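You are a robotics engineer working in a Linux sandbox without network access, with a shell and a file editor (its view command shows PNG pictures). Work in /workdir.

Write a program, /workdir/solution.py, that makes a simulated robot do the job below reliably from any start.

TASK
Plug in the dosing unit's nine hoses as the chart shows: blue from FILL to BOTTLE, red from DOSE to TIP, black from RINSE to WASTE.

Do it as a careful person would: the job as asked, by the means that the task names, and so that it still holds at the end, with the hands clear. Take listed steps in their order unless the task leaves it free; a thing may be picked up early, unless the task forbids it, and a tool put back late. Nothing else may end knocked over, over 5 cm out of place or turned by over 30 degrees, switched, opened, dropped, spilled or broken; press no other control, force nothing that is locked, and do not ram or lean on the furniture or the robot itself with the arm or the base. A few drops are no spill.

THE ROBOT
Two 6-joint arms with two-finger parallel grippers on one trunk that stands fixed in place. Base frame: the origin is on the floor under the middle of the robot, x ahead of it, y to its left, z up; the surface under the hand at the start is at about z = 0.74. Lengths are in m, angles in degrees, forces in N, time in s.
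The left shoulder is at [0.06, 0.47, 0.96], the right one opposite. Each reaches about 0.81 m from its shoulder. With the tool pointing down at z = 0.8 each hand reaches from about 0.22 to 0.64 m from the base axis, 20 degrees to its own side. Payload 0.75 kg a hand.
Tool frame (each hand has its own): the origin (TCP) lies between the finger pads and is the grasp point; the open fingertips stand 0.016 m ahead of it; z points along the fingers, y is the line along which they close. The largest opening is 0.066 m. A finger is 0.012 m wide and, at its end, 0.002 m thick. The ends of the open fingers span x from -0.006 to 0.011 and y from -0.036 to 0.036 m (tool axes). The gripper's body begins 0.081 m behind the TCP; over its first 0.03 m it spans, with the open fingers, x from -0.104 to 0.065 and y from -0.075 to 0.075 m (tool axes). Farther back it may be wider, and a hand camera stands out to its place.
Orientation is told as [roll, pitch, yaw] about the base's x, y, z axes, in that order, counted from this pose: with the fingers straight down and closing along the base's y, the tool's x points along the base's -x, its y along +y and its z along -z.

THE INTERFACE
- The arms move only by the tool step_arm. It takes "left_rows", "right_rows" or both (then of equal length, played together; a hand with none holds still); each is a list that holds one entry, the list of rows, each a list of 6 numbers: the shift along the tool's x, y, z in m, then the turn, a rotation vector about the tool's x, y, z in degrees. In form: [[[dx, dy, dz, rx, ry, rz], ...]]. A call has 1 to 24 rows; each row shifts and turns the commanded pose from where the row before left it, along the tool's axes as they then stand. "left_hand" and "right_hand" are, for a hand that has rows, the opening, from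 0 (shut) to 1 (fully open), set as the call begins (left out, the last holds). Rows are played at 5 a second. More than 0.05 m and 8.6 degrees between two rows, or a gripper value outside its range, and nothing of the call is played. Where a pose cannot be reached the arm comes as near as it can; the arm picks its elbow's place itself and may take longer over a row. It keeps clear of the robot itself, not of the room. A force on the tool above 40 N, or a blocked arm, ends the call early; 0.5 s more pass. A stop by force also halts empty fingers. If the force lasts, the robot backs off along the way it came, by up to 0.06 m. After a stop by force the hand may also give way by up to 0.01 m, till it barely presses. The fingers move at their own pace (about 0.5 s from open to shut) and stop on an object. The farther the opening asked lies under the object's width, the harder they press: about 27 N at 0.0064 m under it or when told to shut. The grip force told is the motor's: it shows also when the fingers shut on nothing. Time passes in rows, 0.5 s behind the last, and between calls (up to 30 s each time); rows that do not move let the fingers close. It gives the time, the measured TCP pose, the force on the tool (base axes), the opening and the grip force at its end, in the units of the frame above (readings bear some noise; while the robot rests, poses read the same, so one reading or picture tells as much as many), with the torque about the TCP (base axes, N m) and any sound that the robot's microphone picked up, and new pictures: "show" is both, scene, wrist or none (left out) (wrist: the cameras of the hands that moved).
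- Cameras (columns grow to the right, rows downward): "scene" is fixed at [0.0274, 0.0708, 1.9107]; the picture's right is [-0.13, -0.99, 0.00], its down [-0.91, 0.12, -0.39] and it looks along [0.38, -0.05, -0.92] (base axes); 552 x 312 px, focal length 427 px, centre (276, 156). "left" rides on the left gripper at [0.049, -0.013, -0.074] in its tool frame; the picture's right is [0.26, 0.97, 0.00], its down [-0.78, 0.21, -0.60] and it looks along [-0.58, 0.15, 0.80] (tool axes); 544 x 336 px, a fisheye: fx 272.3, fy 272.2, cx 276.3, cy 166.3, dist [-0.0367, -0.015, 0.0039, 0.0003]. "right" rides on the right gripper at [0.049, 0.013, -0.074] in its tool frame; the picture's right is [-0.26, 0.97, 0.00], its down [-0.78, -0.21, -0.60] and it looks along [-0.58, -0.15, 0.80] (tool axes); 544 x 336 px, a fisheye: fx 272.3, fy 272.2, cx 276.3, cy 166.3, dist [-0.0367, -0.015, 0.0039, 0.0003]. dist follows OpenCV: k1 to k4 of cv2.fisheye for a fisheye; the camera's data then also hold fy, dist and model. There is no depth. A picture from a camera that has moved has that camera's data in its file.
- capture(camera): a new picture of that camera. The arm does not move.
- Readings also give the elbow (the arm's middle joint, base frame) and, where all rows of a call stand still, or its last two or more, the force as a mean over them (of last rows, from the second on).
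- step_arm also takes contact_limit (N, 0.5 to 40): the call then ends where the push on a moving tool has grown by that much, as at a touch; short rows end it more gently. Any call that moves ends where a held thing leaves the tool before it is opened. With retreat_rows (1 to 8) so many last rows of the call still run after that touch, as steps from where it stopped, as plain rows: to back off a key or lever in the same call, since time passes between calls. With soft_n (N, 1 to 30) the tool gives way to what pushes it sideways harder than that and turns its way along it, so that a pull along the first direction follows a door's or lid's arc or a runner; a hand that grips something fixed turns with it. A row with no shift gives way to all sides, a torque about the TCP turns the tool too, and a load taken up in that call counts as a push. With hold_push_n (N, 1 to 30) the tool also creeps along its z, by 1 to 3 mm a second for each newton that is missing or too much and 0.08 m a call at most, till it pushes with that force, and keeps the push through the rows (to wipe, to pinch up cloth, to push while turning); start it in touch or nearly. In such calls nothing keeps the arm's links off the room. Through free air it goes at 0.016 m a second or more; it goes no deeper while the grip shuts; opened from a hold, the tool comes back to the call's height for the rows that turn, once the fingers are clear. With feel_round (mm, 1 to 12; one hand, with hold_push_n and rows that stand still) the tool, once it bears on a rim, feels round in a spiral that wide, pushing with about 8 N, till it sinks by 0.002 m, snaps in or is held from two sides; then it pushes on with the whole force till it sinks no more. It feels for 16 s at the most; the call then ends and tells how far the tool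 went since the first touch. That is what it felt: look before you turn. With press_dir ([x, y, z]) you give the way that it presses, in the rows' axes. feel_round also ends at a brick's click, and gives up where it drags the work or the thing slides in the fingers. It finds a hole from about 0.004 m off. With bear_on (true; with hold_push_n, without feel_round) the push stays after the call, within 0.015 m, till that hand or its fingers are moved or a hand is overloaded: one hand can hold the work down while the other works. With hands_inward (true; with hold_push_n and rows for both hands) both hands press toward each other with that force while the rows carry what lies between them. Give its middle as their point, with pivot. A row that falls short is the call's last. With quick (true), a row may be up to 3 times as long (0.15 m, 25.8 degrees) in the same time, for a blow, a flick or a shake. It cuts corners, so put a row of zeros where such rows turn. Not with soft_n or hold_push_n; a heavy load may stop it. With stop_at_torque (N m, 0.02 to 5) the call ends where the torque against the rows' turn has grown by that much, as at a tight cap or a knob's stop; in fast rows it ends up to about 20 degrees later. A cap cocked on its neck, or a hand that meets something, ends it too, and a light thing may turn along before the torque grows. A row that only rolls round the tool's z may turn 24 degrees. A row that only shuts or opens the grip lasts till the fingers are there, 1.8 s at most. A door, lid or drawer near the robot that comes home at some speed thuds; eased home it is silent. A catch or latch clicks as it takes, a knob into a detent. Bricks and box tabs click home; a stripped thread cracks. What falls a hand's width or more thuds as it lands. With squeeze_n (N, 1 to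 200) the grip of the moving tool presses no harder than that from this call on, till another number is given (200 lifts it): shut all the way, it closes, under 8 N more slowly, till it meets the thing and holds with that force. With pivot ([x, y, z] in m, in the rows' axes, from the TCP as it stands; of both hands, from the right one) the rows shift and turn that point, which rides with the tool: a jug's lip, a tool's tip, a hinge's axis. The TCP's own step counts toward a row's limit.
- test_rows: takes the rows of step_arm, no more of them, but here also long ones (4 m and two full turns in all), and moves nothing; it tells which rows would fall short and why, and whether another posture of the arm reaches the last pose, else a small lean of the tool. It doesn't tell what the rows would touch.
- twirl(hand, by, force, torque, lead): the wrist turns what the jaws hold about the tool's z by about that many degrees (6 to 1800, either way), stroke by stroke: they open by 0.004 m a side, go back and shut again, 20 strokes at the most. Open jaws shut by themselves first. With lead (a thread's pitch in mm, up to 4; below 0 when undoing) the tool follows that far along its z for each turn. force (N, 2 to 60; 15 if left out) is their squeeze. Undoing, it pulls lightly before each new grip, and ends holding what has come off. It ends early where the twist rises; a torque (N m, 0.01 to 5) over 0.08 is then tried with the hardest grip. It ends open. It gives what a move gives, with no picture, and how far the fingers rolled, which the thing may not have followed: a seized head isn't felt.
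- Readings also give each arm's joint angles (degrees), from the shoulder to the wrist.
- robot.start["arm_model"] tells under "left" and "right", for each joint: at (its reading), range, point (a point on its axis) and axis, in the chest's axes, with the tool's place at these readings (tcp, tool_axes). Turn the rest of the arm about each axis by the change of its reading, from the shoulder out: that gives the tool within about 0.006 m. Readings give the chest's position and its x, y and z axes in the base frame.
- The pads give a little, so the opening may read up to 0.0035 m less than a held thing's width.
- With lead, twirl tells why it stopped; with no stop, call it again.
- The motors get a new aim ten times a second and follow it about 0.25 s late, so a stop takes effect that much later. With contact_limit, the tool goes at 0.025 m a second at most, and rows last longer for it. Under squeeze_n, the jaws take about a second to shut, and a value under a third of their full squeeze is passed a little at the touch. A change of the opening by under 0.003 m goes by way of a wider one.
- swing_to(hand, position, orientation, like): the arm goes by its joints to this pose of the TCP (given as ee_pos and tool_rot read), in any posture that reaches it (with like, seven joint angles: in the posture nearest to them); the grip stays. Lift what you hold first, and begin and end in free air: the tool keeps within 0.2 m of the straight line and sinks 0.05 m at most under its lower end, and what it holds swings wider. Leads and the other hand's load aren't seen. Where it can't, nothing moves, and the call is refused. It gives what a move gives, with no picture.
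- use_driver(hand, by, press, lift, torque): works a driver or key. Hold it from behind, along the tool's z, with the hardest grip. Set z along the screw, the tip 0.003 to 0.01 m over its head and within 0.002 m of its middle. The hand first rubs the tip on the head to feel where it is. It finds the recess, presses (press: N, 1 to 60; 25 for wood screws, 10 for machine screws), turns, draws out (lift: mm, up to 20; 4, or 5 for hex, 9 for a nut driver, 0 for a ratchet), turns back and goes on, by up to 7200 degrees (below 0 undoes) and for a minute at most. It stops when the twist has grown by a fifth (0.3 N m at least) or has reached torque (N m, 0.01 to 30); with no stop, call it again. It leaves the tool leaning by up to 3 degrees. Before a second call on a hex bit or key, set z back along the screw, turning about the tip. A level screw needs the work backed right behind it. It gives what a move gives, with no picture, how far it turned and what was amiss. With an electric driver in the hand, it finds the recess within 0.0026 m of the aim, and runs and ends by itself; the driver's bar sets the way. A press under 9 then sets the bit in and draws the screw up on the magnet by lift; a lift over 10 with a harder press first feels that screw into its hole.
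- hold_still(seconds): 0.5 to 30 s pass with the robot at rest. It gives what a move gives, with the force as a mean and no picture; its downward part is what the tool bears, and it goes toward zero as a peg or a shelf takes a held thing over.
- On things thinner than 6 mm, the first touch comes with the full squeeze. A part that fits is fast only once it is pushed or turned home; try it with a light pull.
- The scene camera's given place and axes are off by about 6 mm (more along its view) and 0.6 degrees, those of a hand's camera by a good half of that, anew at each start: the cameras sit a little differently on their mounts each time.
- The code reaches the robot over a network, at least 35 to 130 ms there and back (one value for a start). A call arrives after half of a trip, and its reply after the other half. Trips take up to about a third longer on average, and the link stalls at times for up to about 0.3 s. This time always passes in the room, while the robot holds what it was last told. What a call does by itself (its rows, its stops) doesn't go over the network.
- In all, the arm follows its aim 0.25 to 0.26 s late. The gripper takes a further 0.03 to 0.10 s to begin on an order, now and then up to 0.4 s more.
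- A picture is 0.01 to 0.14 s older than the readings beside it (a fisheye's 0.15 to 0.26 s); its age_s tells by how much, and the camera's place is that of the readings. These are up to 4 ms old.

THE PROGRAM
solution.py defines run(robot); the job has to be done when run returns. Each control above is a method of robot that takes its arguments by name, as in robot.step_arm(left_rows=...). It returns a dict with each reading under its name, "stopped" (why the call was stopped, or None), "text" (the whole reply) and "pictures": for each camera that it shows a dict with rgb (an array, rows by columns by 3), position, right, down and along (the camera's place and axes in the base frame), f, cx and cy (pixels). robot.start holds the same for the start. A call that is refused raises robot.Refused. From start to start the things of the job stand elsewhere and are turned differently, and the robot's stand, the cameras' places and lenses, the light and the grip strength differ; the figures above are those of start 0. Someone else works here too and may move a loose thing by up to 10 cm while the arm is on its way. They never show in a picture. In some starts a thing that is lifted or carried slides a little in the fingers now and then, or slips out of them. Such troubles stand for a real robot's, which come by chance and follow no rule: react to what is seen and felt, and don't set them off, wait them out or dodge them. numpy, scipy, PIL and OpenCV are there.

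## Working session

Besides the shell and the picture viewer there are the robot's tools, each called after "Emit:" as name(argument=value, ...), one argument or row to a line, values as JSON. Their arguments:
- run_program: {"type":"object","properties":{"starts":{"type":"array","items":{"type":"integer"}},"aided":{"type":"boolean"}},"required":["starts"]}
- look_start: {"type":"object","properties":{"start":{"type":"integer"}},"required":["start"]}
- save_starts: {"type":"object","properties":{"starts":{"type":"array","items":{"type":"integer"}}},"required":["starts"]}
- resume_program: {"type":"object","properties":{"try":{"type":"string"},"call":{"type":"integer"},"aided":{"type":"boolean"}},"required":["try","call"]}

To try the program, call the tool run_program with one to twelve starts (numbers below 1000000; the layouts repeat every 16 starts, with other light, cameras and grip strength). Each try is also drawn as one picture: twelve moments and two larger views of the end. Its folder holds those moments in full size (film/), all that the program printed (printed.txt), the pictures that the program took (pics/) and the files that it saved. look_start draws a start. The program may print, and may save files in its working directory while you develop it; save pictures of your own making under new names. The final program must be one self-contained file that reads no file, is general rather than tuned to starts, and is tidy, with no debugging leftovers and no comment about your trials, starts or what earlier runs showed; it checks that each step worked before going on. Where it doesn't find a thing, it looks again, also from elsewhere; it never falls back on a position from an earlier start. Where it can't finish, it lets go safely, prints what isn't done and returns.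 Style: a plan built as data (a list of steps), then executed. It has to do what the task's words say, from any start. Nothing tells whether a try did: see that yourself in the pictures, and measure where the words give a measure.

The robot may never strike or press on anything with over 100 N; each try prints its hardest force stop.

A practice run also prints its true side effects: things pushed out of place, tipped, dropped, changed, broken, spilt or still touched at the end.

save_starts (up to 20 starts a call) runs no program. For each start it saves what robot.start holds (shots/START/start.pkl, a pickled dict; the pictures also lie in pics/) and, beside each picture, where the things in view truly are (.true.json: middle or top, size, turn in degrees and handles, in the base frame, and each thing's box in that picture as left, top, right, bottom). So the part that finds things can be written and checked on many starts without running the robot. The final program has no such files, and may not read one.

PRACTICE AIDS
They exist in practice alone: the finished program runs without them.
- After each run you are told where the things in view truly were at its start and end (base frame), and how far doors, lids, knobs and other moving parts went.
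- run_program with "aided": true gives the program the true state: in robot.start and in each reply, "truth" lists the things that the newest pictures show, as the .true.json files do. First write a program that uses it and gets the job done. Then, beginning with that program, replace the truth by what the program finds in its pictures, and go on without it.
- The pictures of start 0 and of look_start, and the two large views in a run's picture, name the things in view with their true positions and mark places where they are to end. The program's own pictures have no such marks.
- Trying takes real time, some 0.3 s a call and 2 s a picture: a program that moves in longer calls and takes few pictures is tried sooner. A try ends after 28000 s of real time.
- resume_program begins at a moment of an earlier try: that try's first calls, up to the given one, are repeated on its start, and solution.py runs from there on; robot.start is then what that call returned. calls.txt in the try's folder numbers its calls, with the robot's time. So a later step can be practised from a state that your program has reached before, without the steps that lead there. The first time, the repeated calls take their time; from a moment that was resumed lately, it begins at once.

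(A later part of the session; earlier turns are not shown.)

Emit:
run_program(
  starts=[2,5,16,18],
)

```text
start 2: the program ran to its end; ended at 464 s after 237 calls; force stops 0; side effects: none; picture: runs/014_start2/film.png
truly, at the start (base frame, m): blue hose middle [0.375, 0.152, 0.743]; blue hose plug middle [0.255, 0.159, 0.746], turned 162.0 degrees; blue hose plug middle [0.496, 0.146, 0.746], turned -164.0 degrees; blue hose middle [0.457, -0.308, 0.743]; blue hose plug middle [0.34, -0.279, 0.746], turned 151.0 degrees; blue hose plug middle [0.573, -0.338, 0.746], turned -175.0 degrees; blue hose middle [0.45, 0.316, 0.743]; blue hose plug middle [0.332, 0.297, 0.746], turned 6.0 degrees; blue hose plug middle [0.569, 0.334, 0.746], turned -57.0 degrees; red hose middle [0.481, -0.544, 0.743]; red hose plug middle [0.364, -0.516, 0.746], turned 160.0 degrees; red hose plug middle [0.598, -0.572, 0.746], turned 177.0 degrees; red hose middle [0.476, 0.212, 0.746]; red hose plug middle [0.387, 0.291, 0.747], turned 55.0 degrees; red hose plug middle [0.583, 0.162, 0.746], turned -156.0 degrees; red hose middle [0.47, -0.355, 0.743]
truly, at the end (base frame, m): blue hose middle [0.381, -0.028, 0.797]; blue hose plug middle [0.413, -0.041, 0.775], turned 114.0 degrees; blue hose plug middle [0.468, -0.041, 0.831], turned -84.0 degrees; blue hose middle [0.457, -0.309, 0.743]; blue hose plug middle [0.34, -0.278, 0.746], turned 122.0 degrees; blue hose plug middle [0.573, -0.338, 0.746], turned 166.0 degrees; blue hose middle [0.45, 0.316, 0.743]; blue hose plug middle [0.332, 0.297, 0.746], turned 6.0 degrees; blue hose plug middle [0.569, 0.334, 0.746], turned -57.0 degrees; red hose middle [0.481, -0.544, 0.743]; red hose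 plug middle [0.364, -0.516, 0.746], turned 160.0 degrees; red hose plug middle [0.598, -0.572, 0.746], turned 177.0 degrees; red hose middle [0.476, 0.212, 0.746]; red hose plug middle [0.387, 0.291, 0.747], turned 55.0 degrees; red hose plug middle [0.583, 0.162, 0.746], turned -156.0 degrees; red hose middle [0.38, -0.098, 0.799]

start 5: the program ran to its end; ended at 437 s after 239 calls; force stops 1, the hardest at 40 N; side effects: none; picture: runs/014_start5/film.png
truly, at the start (base frame, m): blue hose middle [0.44, 0.134, 0.743]; blue hose plug middle [0.325, 0.099, 0.746], turned -177.0 degrees; blue hose plug middle [0.555, 0.169, 0.746], turned -144.0 degrees; blue hose middle [0.474, -0.392, 0.743]; blue hose plug middle [0.363, -0.345, 0.746], turned -174.0 degrees; blue hose plug middle [0.582, -0.445, 0.746], turned -136.0 degrees; blue hose middle [0.425, 0.352, 0.743]; blue hose plug middle [0.307, 0.328, 0.746], turned 177.0 degrees; blue hose plug middle [0.543, 0.374, 0.746], turned -150.0 degrees; red hose middle [0.49, -0.545, 0.743]; red hose plug middle [0.376, -0.509, 0.746], turned 156.0 degrees; red hose plug middle [0.605, -0.582, 0.746], turned 173.0 degrees; red hose middle [0.479, 0.271, 0.743]; red hose plug middle [0.361, 0.252, 0.746], turned -177.0 degrees; red hose plug middle [0.598, 0.29, 0.746], turned -160.0 degrees; red hose middle [0.446, -0.267, 0.743]
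truly, at the end (base frame, m): blue hose middle [0.44, 0.134, 0.743]; blue hose plug middle [0.325, 0.099, 0.746], turned 140.0 degrees; blue hose plug middle [0.555, 0.169, 0.746], turned -144.0 degrees; blue hose middle [0.474, -0.392, 0.743]; blue hose plug middle [0.363, -0.345, 0.746], turned 128.0 degrees; blue hose plug middle [0.582, -0.445, 0.746], turned -136.0 degrees; blue hose middle [0.379, -0.028, 0.799]; blue hose plug middle [0.413, -0.041, 0.776], turned 91.0 degrees; blue hose plug middle [0.465, -0.04, 0.832], turned -93.0 degrees; red hose middle [0.381, -0.104, 0.805]; red hose plug middle [0.468, -0.075, 0.832], turned 90.0 degrees; red hose middle [0.479, 0.271, 0.743]; red hose plug middle [0.361, 0.252, 0.746], turned -177.0 degrees; red hose plug middle [0.598, 0.29, 0.746], turned -160.0 degrees; red hose middle [0.446, -0.267, 0.743]; red hose plug middle [0.338, -0.214, 0.746], turned 148.0 degrees

start 16: the program ran to its end; ended at 482 s after 263 calls; force stops 0; side effects: none; picture: runs/014_start16/film.png
truly, at the start (base frame, m): blue hose middle [0.473, 0.152, 0.743]; blue hose plug middle [0.358, 0.118, 0.746], turned -178.0 degrees; blue hose plug middle [0.588, 0.186, 0.746], turned -144.0 degrees; blue hose middle [0.475, -0.378, 0.743]; blue hose plug middle [0.358, -0.349, 0.746], turned 132.0 degrees; blue hose plug middle [0.589, -0.415, 0.746], turned 164.0 degrees; blue hose middle [0.488, 0.309, 0.744]; blue hose plug middle [0.37, 0.285, 0.746], turned -137.0 degrees; blue hose plug middle [0.607, 0.322, 0.746], turned 175.0 degrees; red hose middle [0.355, -0.51, 0.743]; red hose plug middle [0.236, -0.531, 0.746], turned -177.0 degrees; red hose plug middle [0.473, -0.49, 0.746],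 turned -159.0 degrees; red hose middle [0.493, 0.313, 0.743]; red hose plug middle [0.396, 0.384, 0.746], turned 147.0 degrees; red hose plug middle [0.587, 0.239, 0.746], turned 164.0 degrees; red hose middle [0.457, -0.31, 0.743]
truly, at the end (base frame, m): blue hose middle [0.473, 0.153, 0.743]; blue hose plug middle [0.358, 0.117, 0.746], turned 112.0 degrees; blue hose plug middle [0.588, 0.186, 0.746], turned -148.0 degrees; blue hose middle [0.475, -0.378, 0.743]; blue hose plug middle [0.358, -0.349, 0.746], turned 133.0 degrees; blue hose plug middle [0.589, -0.415, 0.746], turned 178.0 degrees; blue hose middle [0.38, -0.028, 0.8]; blue hose plug middle [0.413, -0.041, 0.776], turned 96.0 degrees; blue hose plug middle [0.468, -0.041, 0.832], turned -85.0 degrees; red hose middle [0.38, -0.098, 0.799]; red hose plug middle [0.468, -0.075, 0.831], turned -153.0 degrees; red hose plug middle [0.413, -0.109, 0.775], turned -25.0 degrees; red hose middle [0.493, 0.313, 0.743]; red hose plug middle [0.396, 0.384, 0.746], turned 154.0 degrees; red hose plug middle [0.587, 0.239, 0.746], turned 167.0 degrees; red hose middle [0.457, -0.31, 0.743]

start 18: the program ran to its end; ended at 455 s after 236 calls; force stops 0; side effects: none; picture: runs/014_start18/film.png
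truly, at the start (base frame, m): blue hose middle [0.376, 0.152, 0.743]; blue hose plug middle [0.255, 0.158, 0.746], turned 162.0 degrees; blue hose plug middle [0.496, 0.145, 0.746], turned -164.0 degrees; blue hose middle [0.456, -0.309, 0.743]; blue hose plug middle [0.34, -0.279, 0.746], turned 151.0 degrees; blue hose plug middle [0.573, -0.339, 0.746], turned -175.0 degrees; blue hose middle [0.451, 0.316, 0.743]; blue hose plug middle [0.332, 0.296, 0.746], turned 6.0 degrees; blue hose plug middle [0.569, 0.334, 0.746], turned -57.0 degrees; red hose middle [0.481, -0.544, 0.743]; red hose plug middle [0.364, -0.516, 0.746], turned 160.0 degrees; red hose plug middle [0.598, -0.572, 0.746], turned 177.0 degrees; red hose middle [0.476, 0.212, 0.746]; red hose plug middle [0.387, 0.291, 0.747], turned 55.0 degrees; red hose plug middle [0.583, 0.161, 0.746], turned -156.0 degrees; red hose middle [0.47, -0.355, 0.743]
truly, at the end (base frame, m): blue hose middle [0.382, -0.028, 0.798]; blue hose plug middle [0.413, -0.041, 0.775], turned 138.0 degrees; blue hose plug middle [0.468, -0.041, 0.832], turned -90.0 degrees; blue hose middle [0.456, -0.309, 0.743]; blue hose plug middle [0.34, -0.277, 0.746], turned 131.0 degrees; blue hose plug middle [0.573, -0.339, 0.746], turned 166.0 degrees; blue hose middle [0.451, 0.316, 0.743]; blue hose plug middle [0.332, 0.296, 0.746], turned 6.0 degrees; blue hose plug middle [0.569, 0.334, 0.746], turned -57.0 degrees; red hose middle [0.481, -0.544, 0.743]; red hose plug middle [0.364, -0.516, 0.746], turned 160.0 degrees; red hose plug middle [0.598, -0.572, 0.746], turned 177.0 degrees; red hose middle [0.476, 0.212, 0.746]; red hose plug middle [0.387, 0.291, 0.747], turned 55.0 degrees; red hose plug middle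 [0.583, 0.161, 0.746], turned -156.0 degrees; red hose middle [0.382, -0.106, 0.804]
```

```bash
cd /workdir && cat runs/014_start2/dbg.txt | sed 's/  */ /g; s/\[ /[/g' | cut -c1-170 | sed -n 3,95p; for s in 2 5 16 18; do echo; echo start $s; grep -E "=====|TROUBLE|seated|wall|put down|SLID" runs/014_start$s/dbg.txt | sed 's/  */ /g' | cut -c1-170; done
```

```text
[26 87.6] ===== blue hose into ALKALI BOTTLE left
[26 87.6] hover [-168.59 234.06 -27.89] 178.19 cost 0.05 gap 32.0
[29 101.1] relocate [-0.24 -0.46 0.44] [-0.1 0.28 0.12] z 1.03 0.72 0.89
[32 105.3] relocate [0.25 0.02 0.43] [0.04 0.27 -0.15] z 0.43 0.67 0.92
[32 105.3] down [-0.95 1.61 0.29] [-5.3 4.9 3.9]
[34 109.2] held [-1.61 -0.54 12.32] off [-0.37 -0.54 0.61 -0.34 -0.26 0.02] scores 0.61 0.78 SLID 0.84 13.1
[34 109.2] landing 0.12 76.0 [-62.62 233. -28. ]
[38 124.5] align 88 [-0.45 0.61 -0.26]
[38 124.5] held [-1.18 -0.69 11.73] off [-0.61 -0.16 0.41 0.75 0.71 -0.41] scores 0.71 0.71 0.84 13.1
[39 126.0] align 101 [-0.21 0.58 -0.39]
[39 126.0] held [-1.41 -0.61 12.1 ] off [-0.27 -0.08 0.14 0.86 0.44 -0.5 ] scores 0.75 0.76 0.84 13.1
[39 126.0] steer [-10.89 0.2 -0.13]
[40 126.9] steer [-10.68 -0.16 0.12]
[41 127.7] steer [-5.5 -0.23 0.18]
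[42 128.4] steer [-5.4 -0.43 0.48]
[43 129.2] steer [-2. -0.48 0.06]
[44 130.0] push 0.0 [-1.31 -0.13 -0.26] [0.03 0.02 0.1 ] [-6.3 10.2 2.4] 13.1 []
[45 130.8] push 1.5 [-0.41 -0.03 -0.07] [0.02 0.02 0.09] [-4.9 5.3 2.1] 13.1 []
[46 131.6] push 3.0 [1.3 -0.05 -0.02] [0.02 -0.08 0.11] [-8.4 10.4 1.3] 13.1 []
[47 132.4] push 3.0 [1.71 -0.24 -0.06] [-0.12 -0. -0.01] [-10.8 13.6 2.2] 13.1 []
[48 133.2] push 4.5 [2.49 -0.14 0.11] [-0.06 0.04 0.17] [-10.1 6.5 1.5] 13.1 []
[49 134.0] push 6.0 [3.32 -0.05 -0.08] [-0.2 0.01 0.07] [-13.8 12.2 2.2] 13.1 []
[50 134.8] push 7.5 [4.29 -0.2 -0.05] [-0.04 -0.04 0.28] [-11.6 3.2 1.5] 13.1 []
[51 135.6] push 9.0 [4.7 -0.12 -0.11] [-0.04 -0.09 0.58] [-17.3 10.1 2.2] 13.1 []
[52 136.4] push 10.5 [8.53 -0.1 0.6 ] [-0.01 -0.32 0.41] [-14.8 4. 1.4] 13.1 ['heard: snap']
[53 137.3] push 10.5 [8.83 -0.33 0.48] [-0.27 -0.11 0.55] [-20.9 11. 4.2] 13.1 ['heard: snap']
[56 142.7] seated 0.81 [8.5 0. -2. ] ['heard: snap']
[56 142.7] ===== blue hose into ALKALI FILL left
[57 148.2] hover [-93.35 206.02 -28.02] 78.13 cost 0.1 gap 32.0
[59 155.8] relocate [-0.01 0.05 0.19] [-0.23 0.1 -0.08] z 1.22 0.81 0.95
[62 159.8] relocate [0.18 -0.15 0.64] [-4.42 0.38 0.17] z 0.64 0.75 1.0
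[62 159.8] down [-1.3 0.62 0.3 ] [-4.8 6.7 2.6]
[64 163.5] held [-2.17 -0.42 13.07] off [0.96 -0.42 0.08 -6.16 0.2 0.13] scores 0.68 0.7 0.94 12.8
[65 168.2] align 179 [-0.61 -0. -0.16]
[65 168.2] held [-2.11 -0.38 12.89] off [0.85 -0.38 0.23 -6.73 -0.17 0.42] scores 0.75 0.8 0.86 12.8
[66 169.7] align 162 [-0.68 -0.24 -0.25]
[66 169.7] held [-1.95 -0.4 12.61] off [0.6 -0.4 0.44 -6.35 -0.27 0.5 ] scores 0.76 0.78 0.86 12.8
[66 169.7] steer [-11.2 0.42 0.09]
[67 170.6] steer [-10.39 -0.66 0.79]
[68 171.4] steer [-6.41 -0.35 -0.56]
[69 172.2] steer [-5.42 -0.39 -0.28]
[70 173.0] steer [-2.43 -0.02 -0.28]
[71 173.8] push 0.0 [-1.92 -0.01 0.42] [-0.01 -0. -0.01] [-9.4 12.8 0.7] 12.8 []
[72 174.6] push 1.5 [-0.3 0.29 1.14] [-0.02 -0.05 0.28] [-7.4 9.8 0. ] 12.8 []
[73 175.3] push 1.5 [1.49 0.35 0.93] [0.01 -0.08 0.08] [-12.6 15.2 1.4] 12.8 []
[74 176.1] push 1.5 [2.18 0.32 0.67] [-0.03 0. -0.04] [-14.1 15.1 1.8] 12.8 []
[75 176.9] push 3.0 [3.41 0.18 0.63] [-0.35 0.08 -0.09] [-13.4 13.2 2.9] 12.8 []
[76 177.7] push 3.0 [3.49 0.13 0.61] [-0.25 0.09 -0.08] [-15.4 15.9 2.2] 12.8 []
[77 178.5] push 4.5 [4.1 0.08 0.5 ] [-0.36 0.13 0.19] [-14.5 12. 1.9] 12.8 []
[78 179.3] push 6.0 [4.7 0. -0.39] [-0.25 -0.06 0.23] [-13.7 9. 0.9] 12.8 []
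[79 180.2] push 7.5 [5. 0.15 -0.4 ] [-0.29 -0.02 0.42] [-20.2 16.8 -0.6] 12.8 []
[80 181.0] push 9.0 [7.99 0.31 -0.14] [0.08 -0.26 0.08] [-7.2 -5.6 1. ] 12.8 ['heard: snap']
[81 181.8] push 9.0 [9.43 0.78 0.31] [-0.13 -0.32 0.36] [-21.1 14.1 -0.6] 12.8 ['heard: snap']
[84 187.2] seated 0.8 [11.5 0. -2. ] ['heard: snap', 'heard: snap']
[85 191.8] ===== red hose into ALKALI TIP right
[85 191.8] hover [-72.59 -255.29 -28.17] 167.78 cost 0.02 gap 32.0
[87 200.9] hover [159.16 -304.67 -28.1 ] -13.11 cost 0.07 gap 32.0
[90 214.5] relocate [-1.01 0.43 -0.28] [-0.04 -0.17 -0.52] z 0.02 0.81 0.86
[95 219.2] relocate [1.41 -0.25 -2.11] [-0.05 1.13 0.06] z -2.11 0.71 0.84
[95 219.2] down [-0.75 0.8 0.56] [-5.2 -0.8 3.3]
[97 223.0] held [-1.6 0.61 17.84] off [2.87 0.61 -4.1 -1.41 0.4 1.13] scores 0.56 0.68 0.73 13.1
[97 223.0] landing 0.93 76.0 [-62.62 -233. -28. ]
[101 239.2] align 97 [-0.49 0.29 -0.29]
[101 239.2] held [-1.49 0.69 17.95] off [2.8 0.69 -4.24 0.26 -0.11 0.9 ] scores 0.52 0.7 SLID 0.68 13.1
[102 240.7] align 100 [-0.36 0.36 -0.39]
[102 240.7] held [-1.17 0.73 17.4 ] off [-0.49 0.05 0.41 0.6 0.32 0.11] scores 0.74 0.8 0.73 13.1
[102 240.7] steer [-11.3 0.94 -0.24]
[103 241.6] steer [-9.99 0.55 -0.39]
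[104 242.3] steer [-7.33 0.37 0.33]
[105 243.1] steer [-4.81 -0.06 -0.28]
[106 243.9] steer [-2.79 0.51 -0.38]
[107 244.7] push 0.0 [-0.63 -0.86 0.33] [0.11 -0.01 0. ] [-5. -5.6 2.2] 13.1 []
[108 245.5] push 0.0 [0.07 -0.05 0.28] [0.09 0.08 -0.09] [-5.6 -5.4 1.6] 13.1 []
[109 246.4] push 1.5 [1.78 -0.09 0.32] [0.1 0.18 -0.37] [-6.9 -5.2 2.7] 13.1 []
[110 247.2] push 1.5 [2.28 -0.02 0.16] [0.18 0.27 -0.46] [-7.4 -5.9 2.3] 13.1 []
[111 248.1] push 3.0 [2.93 0.27 0.36] [0.34 0.07 -0.27] [-9. -6.7 1.9] 13.1 []
[112 248.9] push 4.5 [3.62 0.28 0.12] [0.21 -0.02 -0.37] [-7.8 -1.6 1.1] 13.1 []
[113 249.7] push 6.0 [4.13 0.38 0.12] [0.21 -0.02 -0.37] [-12. -5.9 2.6] 13.1 []
[114 250.5] push 7.5 [4.52 0.43 0.12] [0.19 -0.02 -1.03] [-12.6 -3.5 1.5] 13.1 []
[115 251.3] push 9.0 [5.25 0.34 0.18] [0.18 -0.12 -0.75] [-14.5 -4.2 1.2] 13.1 []
[116 252.2] push 10.5 [9.13 0.31 2.02] [0. -0.33 -0.75] [-14.8 -1.6 0.4] 13.1 ['heard: snap']
[117 252.9] push 10.5 [9.62 0.81 1.51] [0. -0.33 -0.75] [-20.6 -8.2 2.2] 13.1 ['heard: snap']
[120 258.1] seated 0.72 [11.5 1. 2. ] ['heard: snap']
[120 258.1] ===== black hose into ALKALI WASTE right
[120 258.1] hover [-33.61 -350.04 -28.04] 165.68 cost 0.05 gap 32.0
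[123 271.2] relocate [-0.72 0.21 -0.06] [0.11 0.02 -5.86] z -0.24 0.52 0.49
[127 275.1] relocate [-0.59 0.77 -0.07] [-0.09 1. -0.7 ] z -0.07 0.41 0.41
[127 275.1] TROUBLE the plug is no longer where it lay
[130 279.7] hover [119.95 -401.58 -28.03] -1.4 cost 1.33 gap 22.0
[132 288.9] hover [199.12 -407.72 -32.29] -13.3 cost 0.4 gap 32.0
[134 296.4] relocate [-0.65 0.27 0.04] [-0.24 -0.29 -0.33] z -2.64 0.66 0.76
[140 301.7] relocate [-5.09 1.18 -0.1 ] [0.99 -0.49 -0.11] z -0.1 0.47 0.44
[140 301.7] down [9.56 1.65 2.35] [-0.8 -0.5 3.2]

start 2
[26 87.6] ===== blue hose into ALKALI BOTTLE left
[34 109.2] held [-1.61 -0.54 12.32] off [-0.37 -0.54 0.61 -0.34 -0.26 0.02] scores 0.61 0.78 SLID 0.84 13.1
[56 142.7] seated 0.81 [ 8.5 0. -2. ] ['heard: snap']
[56 142.7] ===== blue hose into ALKALI FILL left
[84 187.2] seated 0.8 [11.5 0. -2. ] ['heard: snap', 'heard: snap']
[85 191.8] ===== red hose into ALKALI TIP right
[101 239.2] held [-1.49 0.69 17.95] off [ 2.8 0.69 -4.24 0.26 -0.11 0.9 ] scores 0.52 0.7 SLID 0.68 13.1
[120 258.1] seated 0.72 [11.5 1. 2. ] ['heard: snap']
[120 258.1] ===== black hose into ALKALI WASTE right
[127 275.1] TROUBLE the plug is no longer where it lay
[140 301.7] TROUBLE the fingers did not get round the plug
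[155 334.1] held [-1.03 0.39 16.2 ] off [ 5.71 0.39 -4.4 -1.16 0.59 -0.33] scores 0.28 0.42 SLID 0.54 13.1
[175 354.4] seated 0.51 [12.5 0. 2. ] ['heard: snap', 'heard: snap']
[175 354.4] ===== red hose into ALKALI DOSE right
[183 373.9] held [0.47 0.65 8.96] off [ 2.4 0.65 2.45 -4.39 -0.25 -0.07] scores 0.49 0.77 SLID 0.92 11.5
[204 399.4] seated 0.77 [ 9.5 0. -2. ] ['heard: snap', 'heard: snap']
[204 399.4] ===== black hose into ALKALI RINSE right
[213 425.0] TROUBLE the plug is no longer where it lay
[223 439.7] TROUBLE the plug is no longer where it lay
[233 454.2] TROUBLE the plug is no longer where it lay
[237 463.5] wall 712.27 cpu 29.84

start 5
[26 85.5] ===== blue hose into ALKALI BOTTLE left
[36 106.8] held [-5.58 -0.1 15.98] off [ 2.59 -0.1 -1.55 0.21 -1.09 0.39] scores 0.51 0.67 SLID 0.81 12.9
[60 141.1] seated 0.75 [ 8.5 1. -2. ] ['heard: snap']
[60 141.1] ===== blue hose into ALKALI FILL left
[68 157.7] TROUBLE the fingers did not get round the plug
[100 195.3] TROUBLE the left arm stopped: stopped in row 1 (left hand): the arm was blocked; the commanded pose is now the measured one
[102 197.5] put down: the left arm stopped: stopped in row 4 (left hand): the force on the tool passed its limit at 40 N (the readings are from after the stop); the comma
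[116 237.0] TROUBLE no blue plug lies where it can be taken
[120 243.9] ===== red hose into ALKALI TIP right
[151 295.9] seated 0.74 [ 6.5 0. -2. ] ['heard: snap']
[151 295.9] ===== black hose into ALKALI WASTE right
[183 345.4] seated 0.5 [10.5 1. 2. ] ['heard: snap', 'heard: snap']
[183 345.4] ===== red hose into ALKALI DOSE right
[212 388.1] seated 0.75 [10.5 0. -2. ] ['heard: snap', 'heard: snap']
[212 388.1] ===== black hose into ALKALI RINSE right
[218 405.2] TROUBLE the plug is no longer where it lay
[227 419.5] TROUBLE the plug is no longer where it lay
[236 432.8] TROUBLE the plug is no longer where it lay
[239 437.2] wall 672.43 cpu 29.74

start 16
[26 86.1] ===== blue hose into ALKALI BOTTLE left
[58 140.5] seated 0.76 [ 8.5 0. -2. ] ['heard: snap']
[58 140.5] ===== blue hose into ALKALI FILL left
[86 184.7] seated 0.84 [6.5 0. 2. ] ['heard: snap', 'heard: snap']
[87 189.4] ===== red hose into ALKALI TIP right
[123 252.7] seated 0.77 [ 7.5 0. -2. ] ['heard: snap']
[123 252.7] ===== black hose into ALKALI WASTE right
[136 284.0] held [-5.01 -1.13 18.21] off [ 4.15 -1.13 -3.97 -7.72 -21.84 -2.37] scores 0.24 0.38 SLID 0.3 13.1
[153 302.1] held [-12.17 -2.26 17.74] off [ 7.18 -1.02 0.2 -3.43 -22.06 0.79] scores -0.04 0.21 SLID 0.23 11.5
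[153 302.1] TROUBLE the plug sits too askew in the fingers
[192 370.9] seated 0.45 [ 9.5 0. -2. ] ['heard: snap', 'heard: snap']
[192 370.9] ===== red hose into ALKALI DOSE right
[199 389.7] TROUBLE the fingers did not get round the plug
[212 408.2] held [ 1.16 0.47 12.83] off [1.37 0.47 0.91 0.45 1.85 0.25] scores 0.49 0.7 SLID 0.73 13.1
[233 433.5] seated 0.8 [11.5 1. -2. ] ['heard: snap', 'heard: snap']
[233 433.5] ===== black hose into ALKALI RINSE right
[262 477.6] seated 0.53 [8.5 1. 2. ] ['heard: snap', 'heard: snap']
[263 481.5] wall 820.41 cpu 26.62

start 18
[26 87.2] ===== blue hose into ALKALI BOTTLE left
[57 142.2] seated 0.76 [ 8.5 0. -2. ] ['heard: snap']
[57 142.2] ===== blue hose into ALKALI FILL left
[86 186.6] seated 0.76 [10.5 1. -1. ] ['heard: snap', 'heard: snap']
[87 191.3] ===== red hose into ALKALI TIP right
[121 255.6] seated 0.77 [ 8.5 -1. -2. ] ['heard: snap']
[121 255.6] ===== black hose into ALKALI WASTE right
[127 272.4] TROUBLE the plug is no longer where it lay
[140 302.1] TROUBLE the fingers did not get round the plug
[150 318.2] held [-0.92 0.47 15.44] off [ 2.55 0.47 -4.09 -1.21 0.75 -0.36] scores 0.25 0.5 SLID 0.73 12.9
[174 352.4] seated 0.47 [13.5 0. 1. ] ['heard: snap', 'heard: snap']
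[174 352.4] ===== red hose into ALKALI DOSE right
[185 375.3] held [ 0.84 0.44 12.82] off [ 1.27 0.44 0.91 1.25 -1.14 -0.7 ] scores 0.5 0.79 SLID 1.0 11.4
[207 401.1] seated 0.78 [10.5 0. -2. ] ['heard: snap', 'heard: snap']
[207 401.1] ===== black hose into ALKALI RINSE right
[214 419.5] TROUBLE the plug is no longer where it lay
[219 428.9] TROUBLE the plug is no longer where it lay
[231 443.9] TROUBLE the plug is no longer where it lay
[236 455.2] wall 679.52 cpu 27.91
```

View /workdir/runs/014_start2/film.png

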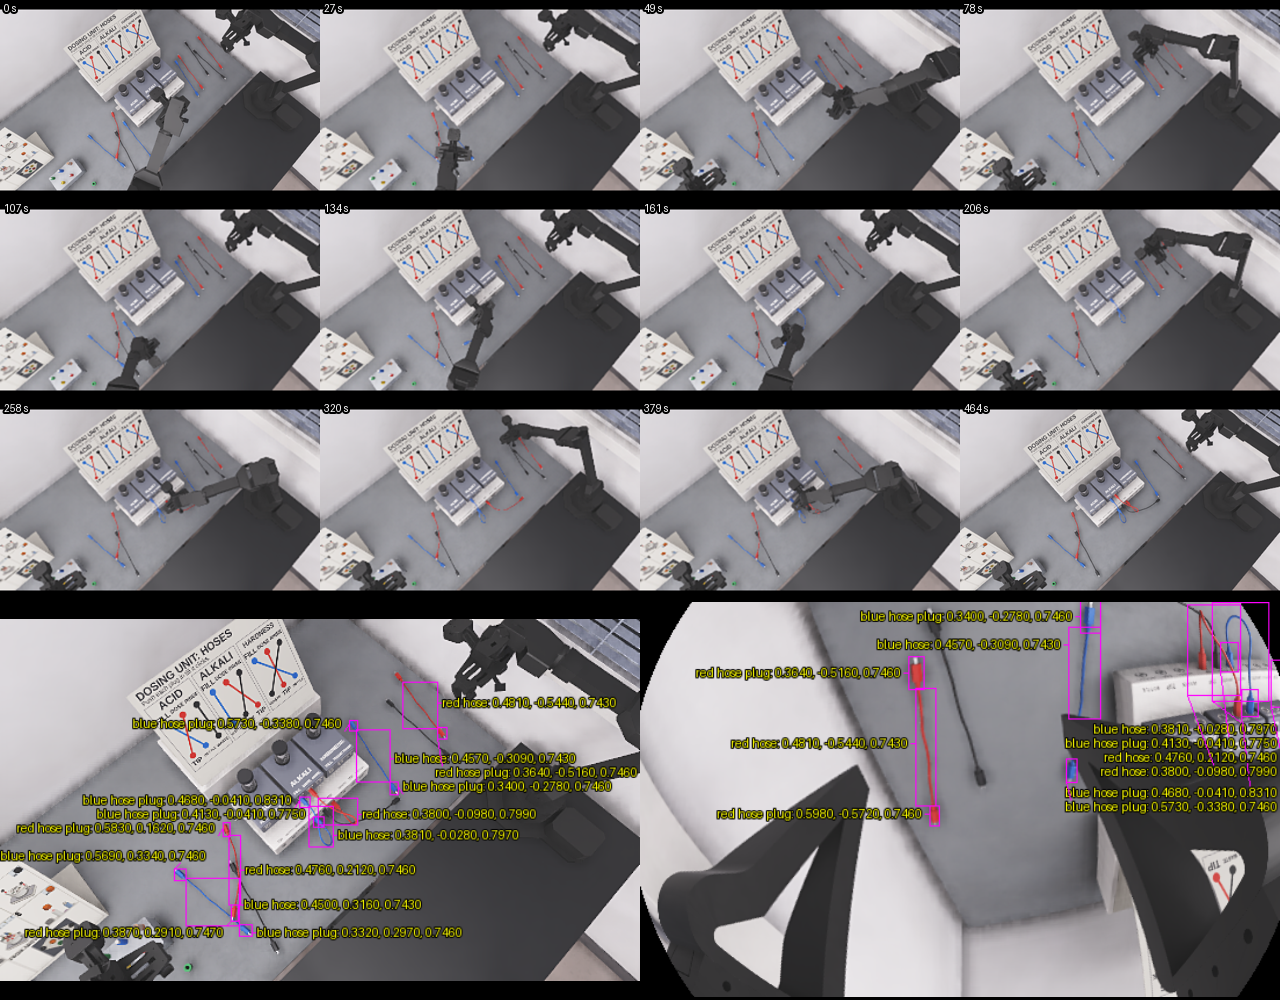

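```bash
cd /workdir; wc -l src/*.py dev/harness.py; cat src/a_geometry.py src/b_arm.py
```

```text
  210 src/a_geometry.py
  202 src/b_arm.py
  179 src/c_calibration.py
  267 src/d_plugs.py
  147 src/e_hand.py
  489 src/f_job.py
   30 dev/harness.py
 1524 total
"""Plugs the dosing unit's nine hoses in as its chart shows.

Both arms are first calibrated on the printed rings of the sockets. Then, module by module, each
hose goes into its lower socket and is laid out on the table, and its free plug is fetched from
there to the upper socket. Lengths are in m and angles in radians; a pose is a 4 x 4 matrix.
"""
from dataclasses import dataclass
from itertools import permutations, product

import cv2
import numpy as np
from scipy import ndimage
from scipy.optimize import least_squares
from scipy.spatial.transform import Rotation

DEG = np.pi / 180
X, Y, Z = np.eye(3)
TABLE = 0.74
COLOURS = ("blue", "red", "black")
MODULES = ("ACID", "ALKALI", "HARDNESS")

# The unit's frame: origin at the middle lower socket, x into the face, y to the left, z up.
# Sockets 0 to 8 are the lower ones from left to right, 9 to 17 the upper ones.
SOCKETS = np.array([[0.055 * row, 0.116 * (1 - module) + 0.034 * (1 - column), 0.056 * row]
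                    for row in (0, 1) for module in range(3) for column in range(3)])
SOCKET_HEIGHT = 0.034
RING = 0.008
CHART = np.array([[0.301 + 0.042 * row, 0.133 * (1 - module) + 0.042 * (1 - column), 0.143 + 0.086 * row]
                  for row in (0, 1) for module in range(3) for column in range(3)])
# Boxes as lowest and highest corner: housing, modules, cylinders, and the chart on its stand.
UNIT_BOXES = np.array([[[0.0, -0.179, -0.04], [0.24, 0.179, 0.027]],
                       [[0.055, -0.169, 0.0], [0.2, 0.169, 0.082]],
                       [[0.146, -0.135, 0.0], [0.185, 0.135, 0.152]],
                       [[0.243, -0.222, -0.04], [0.5, 0.222, 0.15]],
                       [[0.29, -0.222, 0.0], [0.5, 0.222, 0.4]]])
BENCH = np.array([[-0.232, -0.547], [0.32, 0.547]])
WALL = np.array([[[-1.0, -1.0, -1.0], [1.0, BENCH[0, 1], 1.0]]])
PEDESTAL = np.array([[[-0.3, -0.6, 0.0], [0.175, 0.6, 0.9]]])


class Trouble(Exception):
    """A step did not work out."""


# ---------------------------------------------------------------- geometry

def frame(place=(0, 0, 0), turn=(0, 0, 0)):
    """The pose with this origin and rotation vector."""
    pose = np.eye(4)
    pose[:3, :3] = cv2.Rodrigues(np.array(turn, float))[0]
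    pose[:3, 3] = place
    return pose


def inverse(pose):
    return np.linalg.inv(pose)


def carried(pose, points):
    return np.asarray(points) @ pose[:3, :3].T + pose[:3, 3]


def difference(start, end):
    """Shift and rotation vector from one pose to another, in the axes of the first."""
    step = inverse(start) @ end
    return np.r_[step[:3, 3], Rotation.from_matrix(step[:3, :3]).as_rotvec()]


def shifted(pose, shift):
    return frame(shift) @ pose


def heading(pose):
    return np.arctan2(pose[1, 0], pose[0, 0])


def wrapped(angle):
    return (angle + np.pi) % (2 * np.pi) - np.pi


def norm(vectors):
    return np.linalg.norm(vectors, axis=-1)


def direction(vectors):
    return vectors / (norm(vectors)[..., None] + 1e-12)


def tool_pose(place, yaw=0.0, tilt=0.0, roll=0.0):
    """Fingers down, then tilted forward, rolled about the forward line and turned about z."""
    return frame(place, yaw * Z) @ frame(turn=roll * X) @ frame(turn=(np.pi - tilt) * Y)


def box_distance(points, boxes):
    """The distance of each point from the nearest box; negative inside one."""
    outside = np.maximum(boxes[:, 0] - points[..., None, :], points[..., None, :] - boxes[:, 1])
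    return (norm(np.maximum(outside, 0)) + np.minimum(outside.max(-1), 0)).min(-1)


class Camera:
    """A fisheye picture with the pose that it was taken from."""

    def __init__(self, picture, pose):
        self.picture, self.pose = picture, pose
        self.eye = pose[:3, 3]
        self.focal = np.array([picture["f"], picture["fy"]])
        self.centre = np.array([picture["cx"], picture["cy"]])
        self.size = np.array(picture["rgb"].shape[1::-1])

    def at(self, pose):
        return Camera(self.picture, pose)

    def seen_from(self, pose):
        return self.at(inverse(pose) @ self.pose)

    def nudged(self, change):
        return self.at(self.pose @ frame(change[:3], change[3:]))

    def stretch(self, angle):
        square, k = angle * angle, self.picture["dist"]
        return 1 + square * (k[0] + square * (k[1] + square * (k[2] + square * k[3])))

    def project(self, points):
        local = (np.asarray(points) - self.eye) @ self.pose[:3, :3]
        radius = np.hypot(local[..., 0], local[..., 1]) + 1e-12
        angle = np.minimum(np.arctan2(radius, local[..., 2]), 1.5)
        return local[..., :2] * (angle * self.stretch(angle) / radius)[..., None] * self.focal + self.centre

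    def ray(self, pixels):
        flat = (np.asarray(pixels, float) - self.centre) / self.focal
        angle = radius = norm(flat)[..., None]
        for _ in range(6):
            angle = radius / self.stretch(angle)
        return np.concatenate([direction(flat) * np.sin(angle), np.cos(angle)], -1) @ self.pose[:3, :3].T

    def on_level(self, pixels, height):
        ray = self.ray(pixels)
        return self.eye + ray * ((height - self.eye[2]) / ray[..., 2])[..., None]

    def shows(self, pixels, margin=3):
        inside = ((pixels > margin) & (pixels < self.size - 1 - margin)).all(-1)
        return inside & (norm((pixels - self.centre) / self.focal) < 0.98)

    def edge_normals(self, points, tangents, outward):
        """Pixels of points on edges, and the edges' outward normals in the picture."""
        pixels = self.project(points)
        along = self.project(points + 1e-4 * direction(tangents)) - pixels
        normals = direction(along[..., ::-1] * [1, -1])
        side = ((self.project(points + 1e-3 * outward) - pixels) * normals).sum(-1)
        return pixels, normals * np.sign(side)[..., None]

    def layer(self, name):
        """Log brightness, or how strongly each pixel shows a hose colour."""
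        if name not in self.picture:
            rgb = self.picture["rgb"].astype(np.float32)
            if name in ("red", "blue"):
                own = 0 if name == "red" else 2
                self.picture[name] = (rgb[..., own] - (rgb[..., 1] + rgb[..., 2 - own]) / 2) / 100
            else:
                self.picture[name] = np.log(rgb.mean(2) + 10) * (-1 if name == "black" else 1)
        return self.picture[name]

    def slopes(self, name, blur):
        key = (name, blur)
        if key not in self.picture:
            self.picture[key] = np.dstack([ndimage.gaussian_filter(self.layer(name), blur, order=order)
                                           for order in ((0, 1), (1, 0))])
        return self.picture[key]

    def sample(self, name, points):
        return sample(self.layer(name), self.project(points))


def sample(image, pixels):
    pixels = np.asarray(pixels, np.float32)
    rows = pixels.reshape(-1, pixels.shape[-2], 2)
    values = cv2.remap(image, rows, None, cv2.INTER_LINEAR, borderMode=cv2.BORDER_REPLICATE)
    return values.reshape(pixels.shape[:-1] + image.shape[2:])


def grid(middle, across, down, half_width, half_height, step):
    """A raster of points on a plane, to resample a picture on."""
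    columns, rows = (np.arange(-round(half / step), round(half / step) + 1) * step
                     for half in (half_width, half_height))
    return middle + columns[None, :, None] * across + rows[:, None, None] * down


def peak(profiles):
    """Place (in samples from the middle) and height of each row's maximum; height 0 at its ends."""
    rows, count = np.arange(len(profiles)), profiles.shape[1]
    best = profiles.argmax(1)
    inner = best.clip(1, count - 2)
    before, here, after = (profiles[rows, inner + k] for k in (-1, 0, 1))
    fine = (0.5 * (before - after) / np.minimum(before - 2 * here + after, -1e-9)).clip(-1, 1)
    return inner + fine - (count - 1) / 2, np.where(best == inner, here, 0)


def fall_profiles(image, pixels, normals, reach):
    """How fast the image falls off along each normal, in half pixels up to reach either way."""
    offsets = np.arange(-reach - 3, reach + 3.01, 0.5)
    values = sample(image, pixels[:, None] + normals[:, None] * offsets[:, None])
    return -2 * ndimage.gaussian_filter1d(values, 1.5, axis=1, order=1)[:, 6:-6]


def maxima(score, size, least):
    """Rows and columns of the local maxima above least, the highest first."""
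    rows, columns = np.nonzero((score == ndimage.maximum_filter(score, size)) & (score > least))
    return sorted(zip(rows, columns), key=lambda at: -score[at])


# ---------------------------------------------------------------- the arms

JOINTS = [0, 1, 3, 4, 5, 6]
LIMITS = np.array([[-170, 170], [-98, 66], [16, 172], [-170, 170], [13, 120], [-171, 171]]) * DEG
FULL_GAP = 0.066
ROW_SHIFT, ROW_TURN, CALL_ROWS = 0.034, 7 * DEG, 24
# Averaging a path over one swing of a hanging hose (in rows) leaves the hose at rest.
SMOOTHING = np.array([0.8, 1, 1, 1, 0.8]) / 4.6


class Arm:
    """One arm. Its joint angles are the true ones: the readings plus the calibrated offsets."""

    def __init__(self, robot, side):
        self.robot, self.side = robot, side
        self.sign = 1 if side == "left" else -1
        self.senses = np.array([-self.sign, 1, 1, -self.sign, 1, -self.sign])
        model = robot.start["arm_model"][side]
        points, angles = np.array(model["point"]), np.radians(model["at"])[JOINTS] * self.senses
        upper = points[3] - points[1]
        self.shoulder = points[1] + robot.start["chest position"]
        self.upper, self.fore = norm(upper), norm(points[5] - points[3])
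        self.hand = norm(np.array(model["tcp"]) - points[5])
        self.crank = np.arctan2(upper @ [np.cos(angles[0]), np.sin(angles[0]), 0], upper[2]) - angles[1]
        self.offsets = np.zeros(6)
        self.note(robot.start)
        picture = robot.start["pictures"][side]
        seen = frame(picture["position"])
        seen[:3, :3] = Rotation.from_matrix(np.array([picture[k] for k in ("right", "down", "along")]).T).as_matrix()
        self.mount = inverse(self.pose()) @ seen
        self.aim, self.synced = self.reading, False
        # How far the aim must lead each joint while it turns down (row 0) and up (row 1).
        self.lead = np.array([[-0.15, -1.5, -0.7, 0, 0, 0], [0.15, -0.25, 0.05, 0, 0, 0]]) * DEG
        self.way = np.zeros(6, int)
        self.sounds = []

    def note(self, reply):
        self.reply = reply
        told = frame(reply[self.side + "_ee_pos"])
        told[:3, :3] = Rotation.from_euler("xyz", reply[self.side + "_tool_rot"], degrees=True).as_matrix()
        near = np.radians(reply[self.side + "_joint angles"])[JOINTS] * self.senses
        exact = self.solve(told @ frame(turn=np.pi * Y))
        self.reading = near if exact is None or np.abs(exact - near).max() > 2 * DEG else exact
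        self.gap = reply[self.side + "_finger_gap"]
        self.force = np.array(reply[self.side + "_ft_force"])

    @property
    def joints(self):
        return self.reading + self.offsets

    def links(self, q):
        """Elbow, wrist and the forearm's frame."""
        base = frame(self.shoulder, q[0] * Z)
        elbow = carried(base @ frame(turn=(q[1] + self.crank) * Y), self.upper * Z)
        forearm = frame(elbow, q[0] * Z) @ frame(turn=(q[1] + q[2]) * Y) @ frame(self.fore * Z)
        return elbow, forearm[:3, 3], forearm

    def pose(self, q=None):
        q = self.joints if q is None else q
        wrist = frame(turn=q[3] * Z) @ frame(turn=q[4] * Y) @ frame(self.hand * Z, q[5] * Z)
        return self.links(q)[2] @ wrist

    def jacobian(self, q, point=(0, 0, 0)):
        """How a point of the tool moves with each joint."""
        place = carried(self.pose(q), point)
        return np.array([carried(self.pose(q + 1e-6 * unit), point) - place for unit in np.eye(6)]).T / 1e-6

    def solve(self, pose):
        """The joint angles for a pose, elbow up and wrist bent down; None if it is too far."""
        reach = carried(pose, -self.hand * Z) - self.shoulder
        cosine = (reach @ reach - self.upper ** 2 - self.fore ** 2) / (2 * self.upper * self.fore)
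        if abs(cosine) > 1:
            return None
        bend = np.arccos(cosine)
        inner = np.arctan2(self.fore * np.sin(bend), self.upper + self.fore * cosine)
        lift = np.arctan2(np.hypot(*reach[:2]), reach[2]) - inner - self.crank
        q = np.array([np.arctan2(reach[1], reach[0]), lift, bend + self.crank, 0, 0, 0])
        rest = self.links(q)[2][:3, :3].T @ pose[:3, :3]
        q[3:] = (np.arctan2(rest[1, 2], rest[0, 2]), np.arccos(rest[2, 2].clip(-1, 1)),
                 np.arctan2(rest[2, 1], -rest[2, 0]))
        return q

    def margin(self, pose):
        """How far the joints stay from their limits in a pose; negative if it can't be taken."""
        q = self.solve(pose)
        if q is None:
            return -np.pi
        spare = np.minimum(q - self.offsets - LIMITS[:, 0], LIMITS[:, 1] - q + self.offsets)
        return min(spare.min(), (q[2] - self.crank - 14 * DEG) / 2)

    def reaches(self, pose):
        return self.margin(pose) >= 0

    def path(self, poses):
        """Joint angles along straight lines through the poses; the wrist's joints turn evenly."""
        path = [self.joints]
        for pose in poses:
            start, end = path[-1], self.solve(pose)
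            if self.margin(pose) < -4 * DEG:
                raise Trouble("a pose is out of reach")
            first, last = self.pose(start)[:3, 3], pose[:3, 3]
            count = int(max(norm(last - first) / 0.012, np.abs(end - start).max() / (4 * DEG))) + 1
            for share in np.arange(1, count) / count:
                q = start + share * (end - start)
                slope = self.jacobian(q)[:, :3]
                for _ in range(3):
                    miss = first + share * (last - first) - self.pose(q)[:3, 3]
                    q[:3] += np.linalg.solve(slope.T @ slope + 2e-4 * np.eye(3), slope.T @ miss)
                    q[2] = max(q[2], self.crank + 10 * DEG)
                path.append(q)
            path.append(end)

    def move(self, *poses, pace=1.0, gap=None, look=False):
        """Goes through the poses in free air; gives a picture from the end if asked."""
        path = self.path(poses)
        places = [self.pose(q) for q in path]
        steps = np.array([difference(a, b) for a, b in zip(places, places[1:])])
        cost = np.max([norm(steps[:, :3]) / (ROW_SHIFT * pace), norm(steps[:, 3:]) / ROW_TURN,
                       np.abs(np.diff(path, axis=0)).max(1) / (10 * DEG)], 0)
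        clock = np.r_[0, np.cumsum(cost + 1e-9)]
        calls = int(clock[-1] / (CALL_ROWS - len(SMOOTHING) - 1)) + 1
        for call in range(calls):
            times = clock[-1] / calls * (call + np.linspace(0, 1, int(clock[-1] / calls) + 2))
            if len(times) > 3:
                times = np.convolve(np.pad(times, len(SMOOTHING) - 1, "edge"), SMOOTHING, "valid")
            rows = np.array([np.interp(times[1:], clock, column) for column in path.T]).T
            self.follow(rows, gap, look and call == calls - 1)
        return self.camera() if look else None

    def follow(self, rows, gap, look):
        """Plays joint angles, leading each joint by what its friction needs, and learns that lead."""
        lead, way, last = self.aim - self.reading, self.way.copy(), self.joints
        aims, columns = [], np.arange(6)
        driven = np.zeros(6, bool)
        for q in rows:
            wanted = (q > last).astype(int)
            turning = np.abs(q - last) > np.where(wanted == way, 0.01, 0.12) * DEG
            way, last = np.where(turning, wanted, way), np.where(turning, q, last)
            driven |= turning
            lead = np.where(turning, self.lead[way, columns], lead)
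            aims.append(last - self.offsets + lead)
        self.play(aims + aims[-1:] * 2 * look, gap, look)
        _keep('lead', side=self.side, q=self.joints, lag=self.aim - self.reading, way=way, driven=driven, miss=rows[-1] - self.joints)
        change = np.where(driven, self.aim - self.reading - self.lead[way, columns], 0)
        self.lead[way, columns] += change
        self.lead[1 - way, columns] += change * np.where(columns > 2, 1, 0.5 * (way == self.way))
        self.lead[1 - way, columns] += np.maximum(self.lead[0] - self.lead[1], 0) * (1 - 2 * way)
        self.way = way

    def play(self, aims, gap=None, look=False):
        """Sends aims (joint angles as they are read) as rows."""
        rows, last = [], self.pose(self.aim)
        for aim in aims:
            pose = self.pose(aim)
            step = difference(last, pose)
            count = int(max(norm(step[:3]) / 0.049, norm(step[3:]) / (8.5 * DEG))) + 1
            for left in range(count, 0, -1):
                step = difference(last, pose) / left
                rows.append([*map(float, step[:3]), *map(float, step[3:] / DEG)])
                last = last @ frame(step[:3], step[3:])
        self.aim = aims[-1]
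        for first in range(0, len(rows), CALL_ROWS):
            order = {self.side + "_rows": [rows[first:first + CALL_ROWS]]}
            if gap is not None:
                order[self.side + "_hand"] = gap / FULL_GAP
            if look and first + CALL_ROWS >= len(rows):
                order["show"] = "wrist"
            self.call(self.robot.step_arm, **order)

    def call(self, control, **order):
        try:
            self.note(control(**order))
        except self.robot.Refused as refusal:
            self.aim, self.synced = self.reading, False
            raise Trouble(f"the {self.side} arm refused: {refusal}") from refusal
        self.sounds += [line for line in self.reply["text"].splitlines() if line.startswith("heard")]
        if self.reply["stopped"] or "out of reach" in self.reply["text"]:
            self.aim, self.synced = self.reading, False
            raise Trouble(f"the {self.side} arm stopped: {self.reply['stopped'] or 'out of reach'}")

    def swing(self, pose):
        """Goes to a pose in free air by the joints, which also makes the aim known exactly."""
        aim = self.solve(pose) - self.offsets
        told = self.pose(aim)
        angles = Rotation.from_matrix((told @ frame(turn=np.pi * Y))[:3, :3]).as_euler("xyz", degrees=True)
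        self.call(self.robot.swing_to, hand=self.side, position=told[:3, 3].tolist(),
                  orientation=angles.tolist(), like=np.insert(aim * self.senses / DEG, 2, 0).tolist())
        self.aim, self.synced = aim, True

    def grip(self, gap, look=False):
        self.play([self.aim] * 3, gap, look)
        return self.camera() if look else None

    def camera(self):
        """The hand camera's picture at the present pose, in the base frame."""
        pictures = self.reply.get("pictures") or {}
        if self.side not in pictures:
            pictures = self.robot.capture(camera=self.side)["pictures"]
        return Camera(dict(pictures[self.side]), self.pose() @ self.mount)
```

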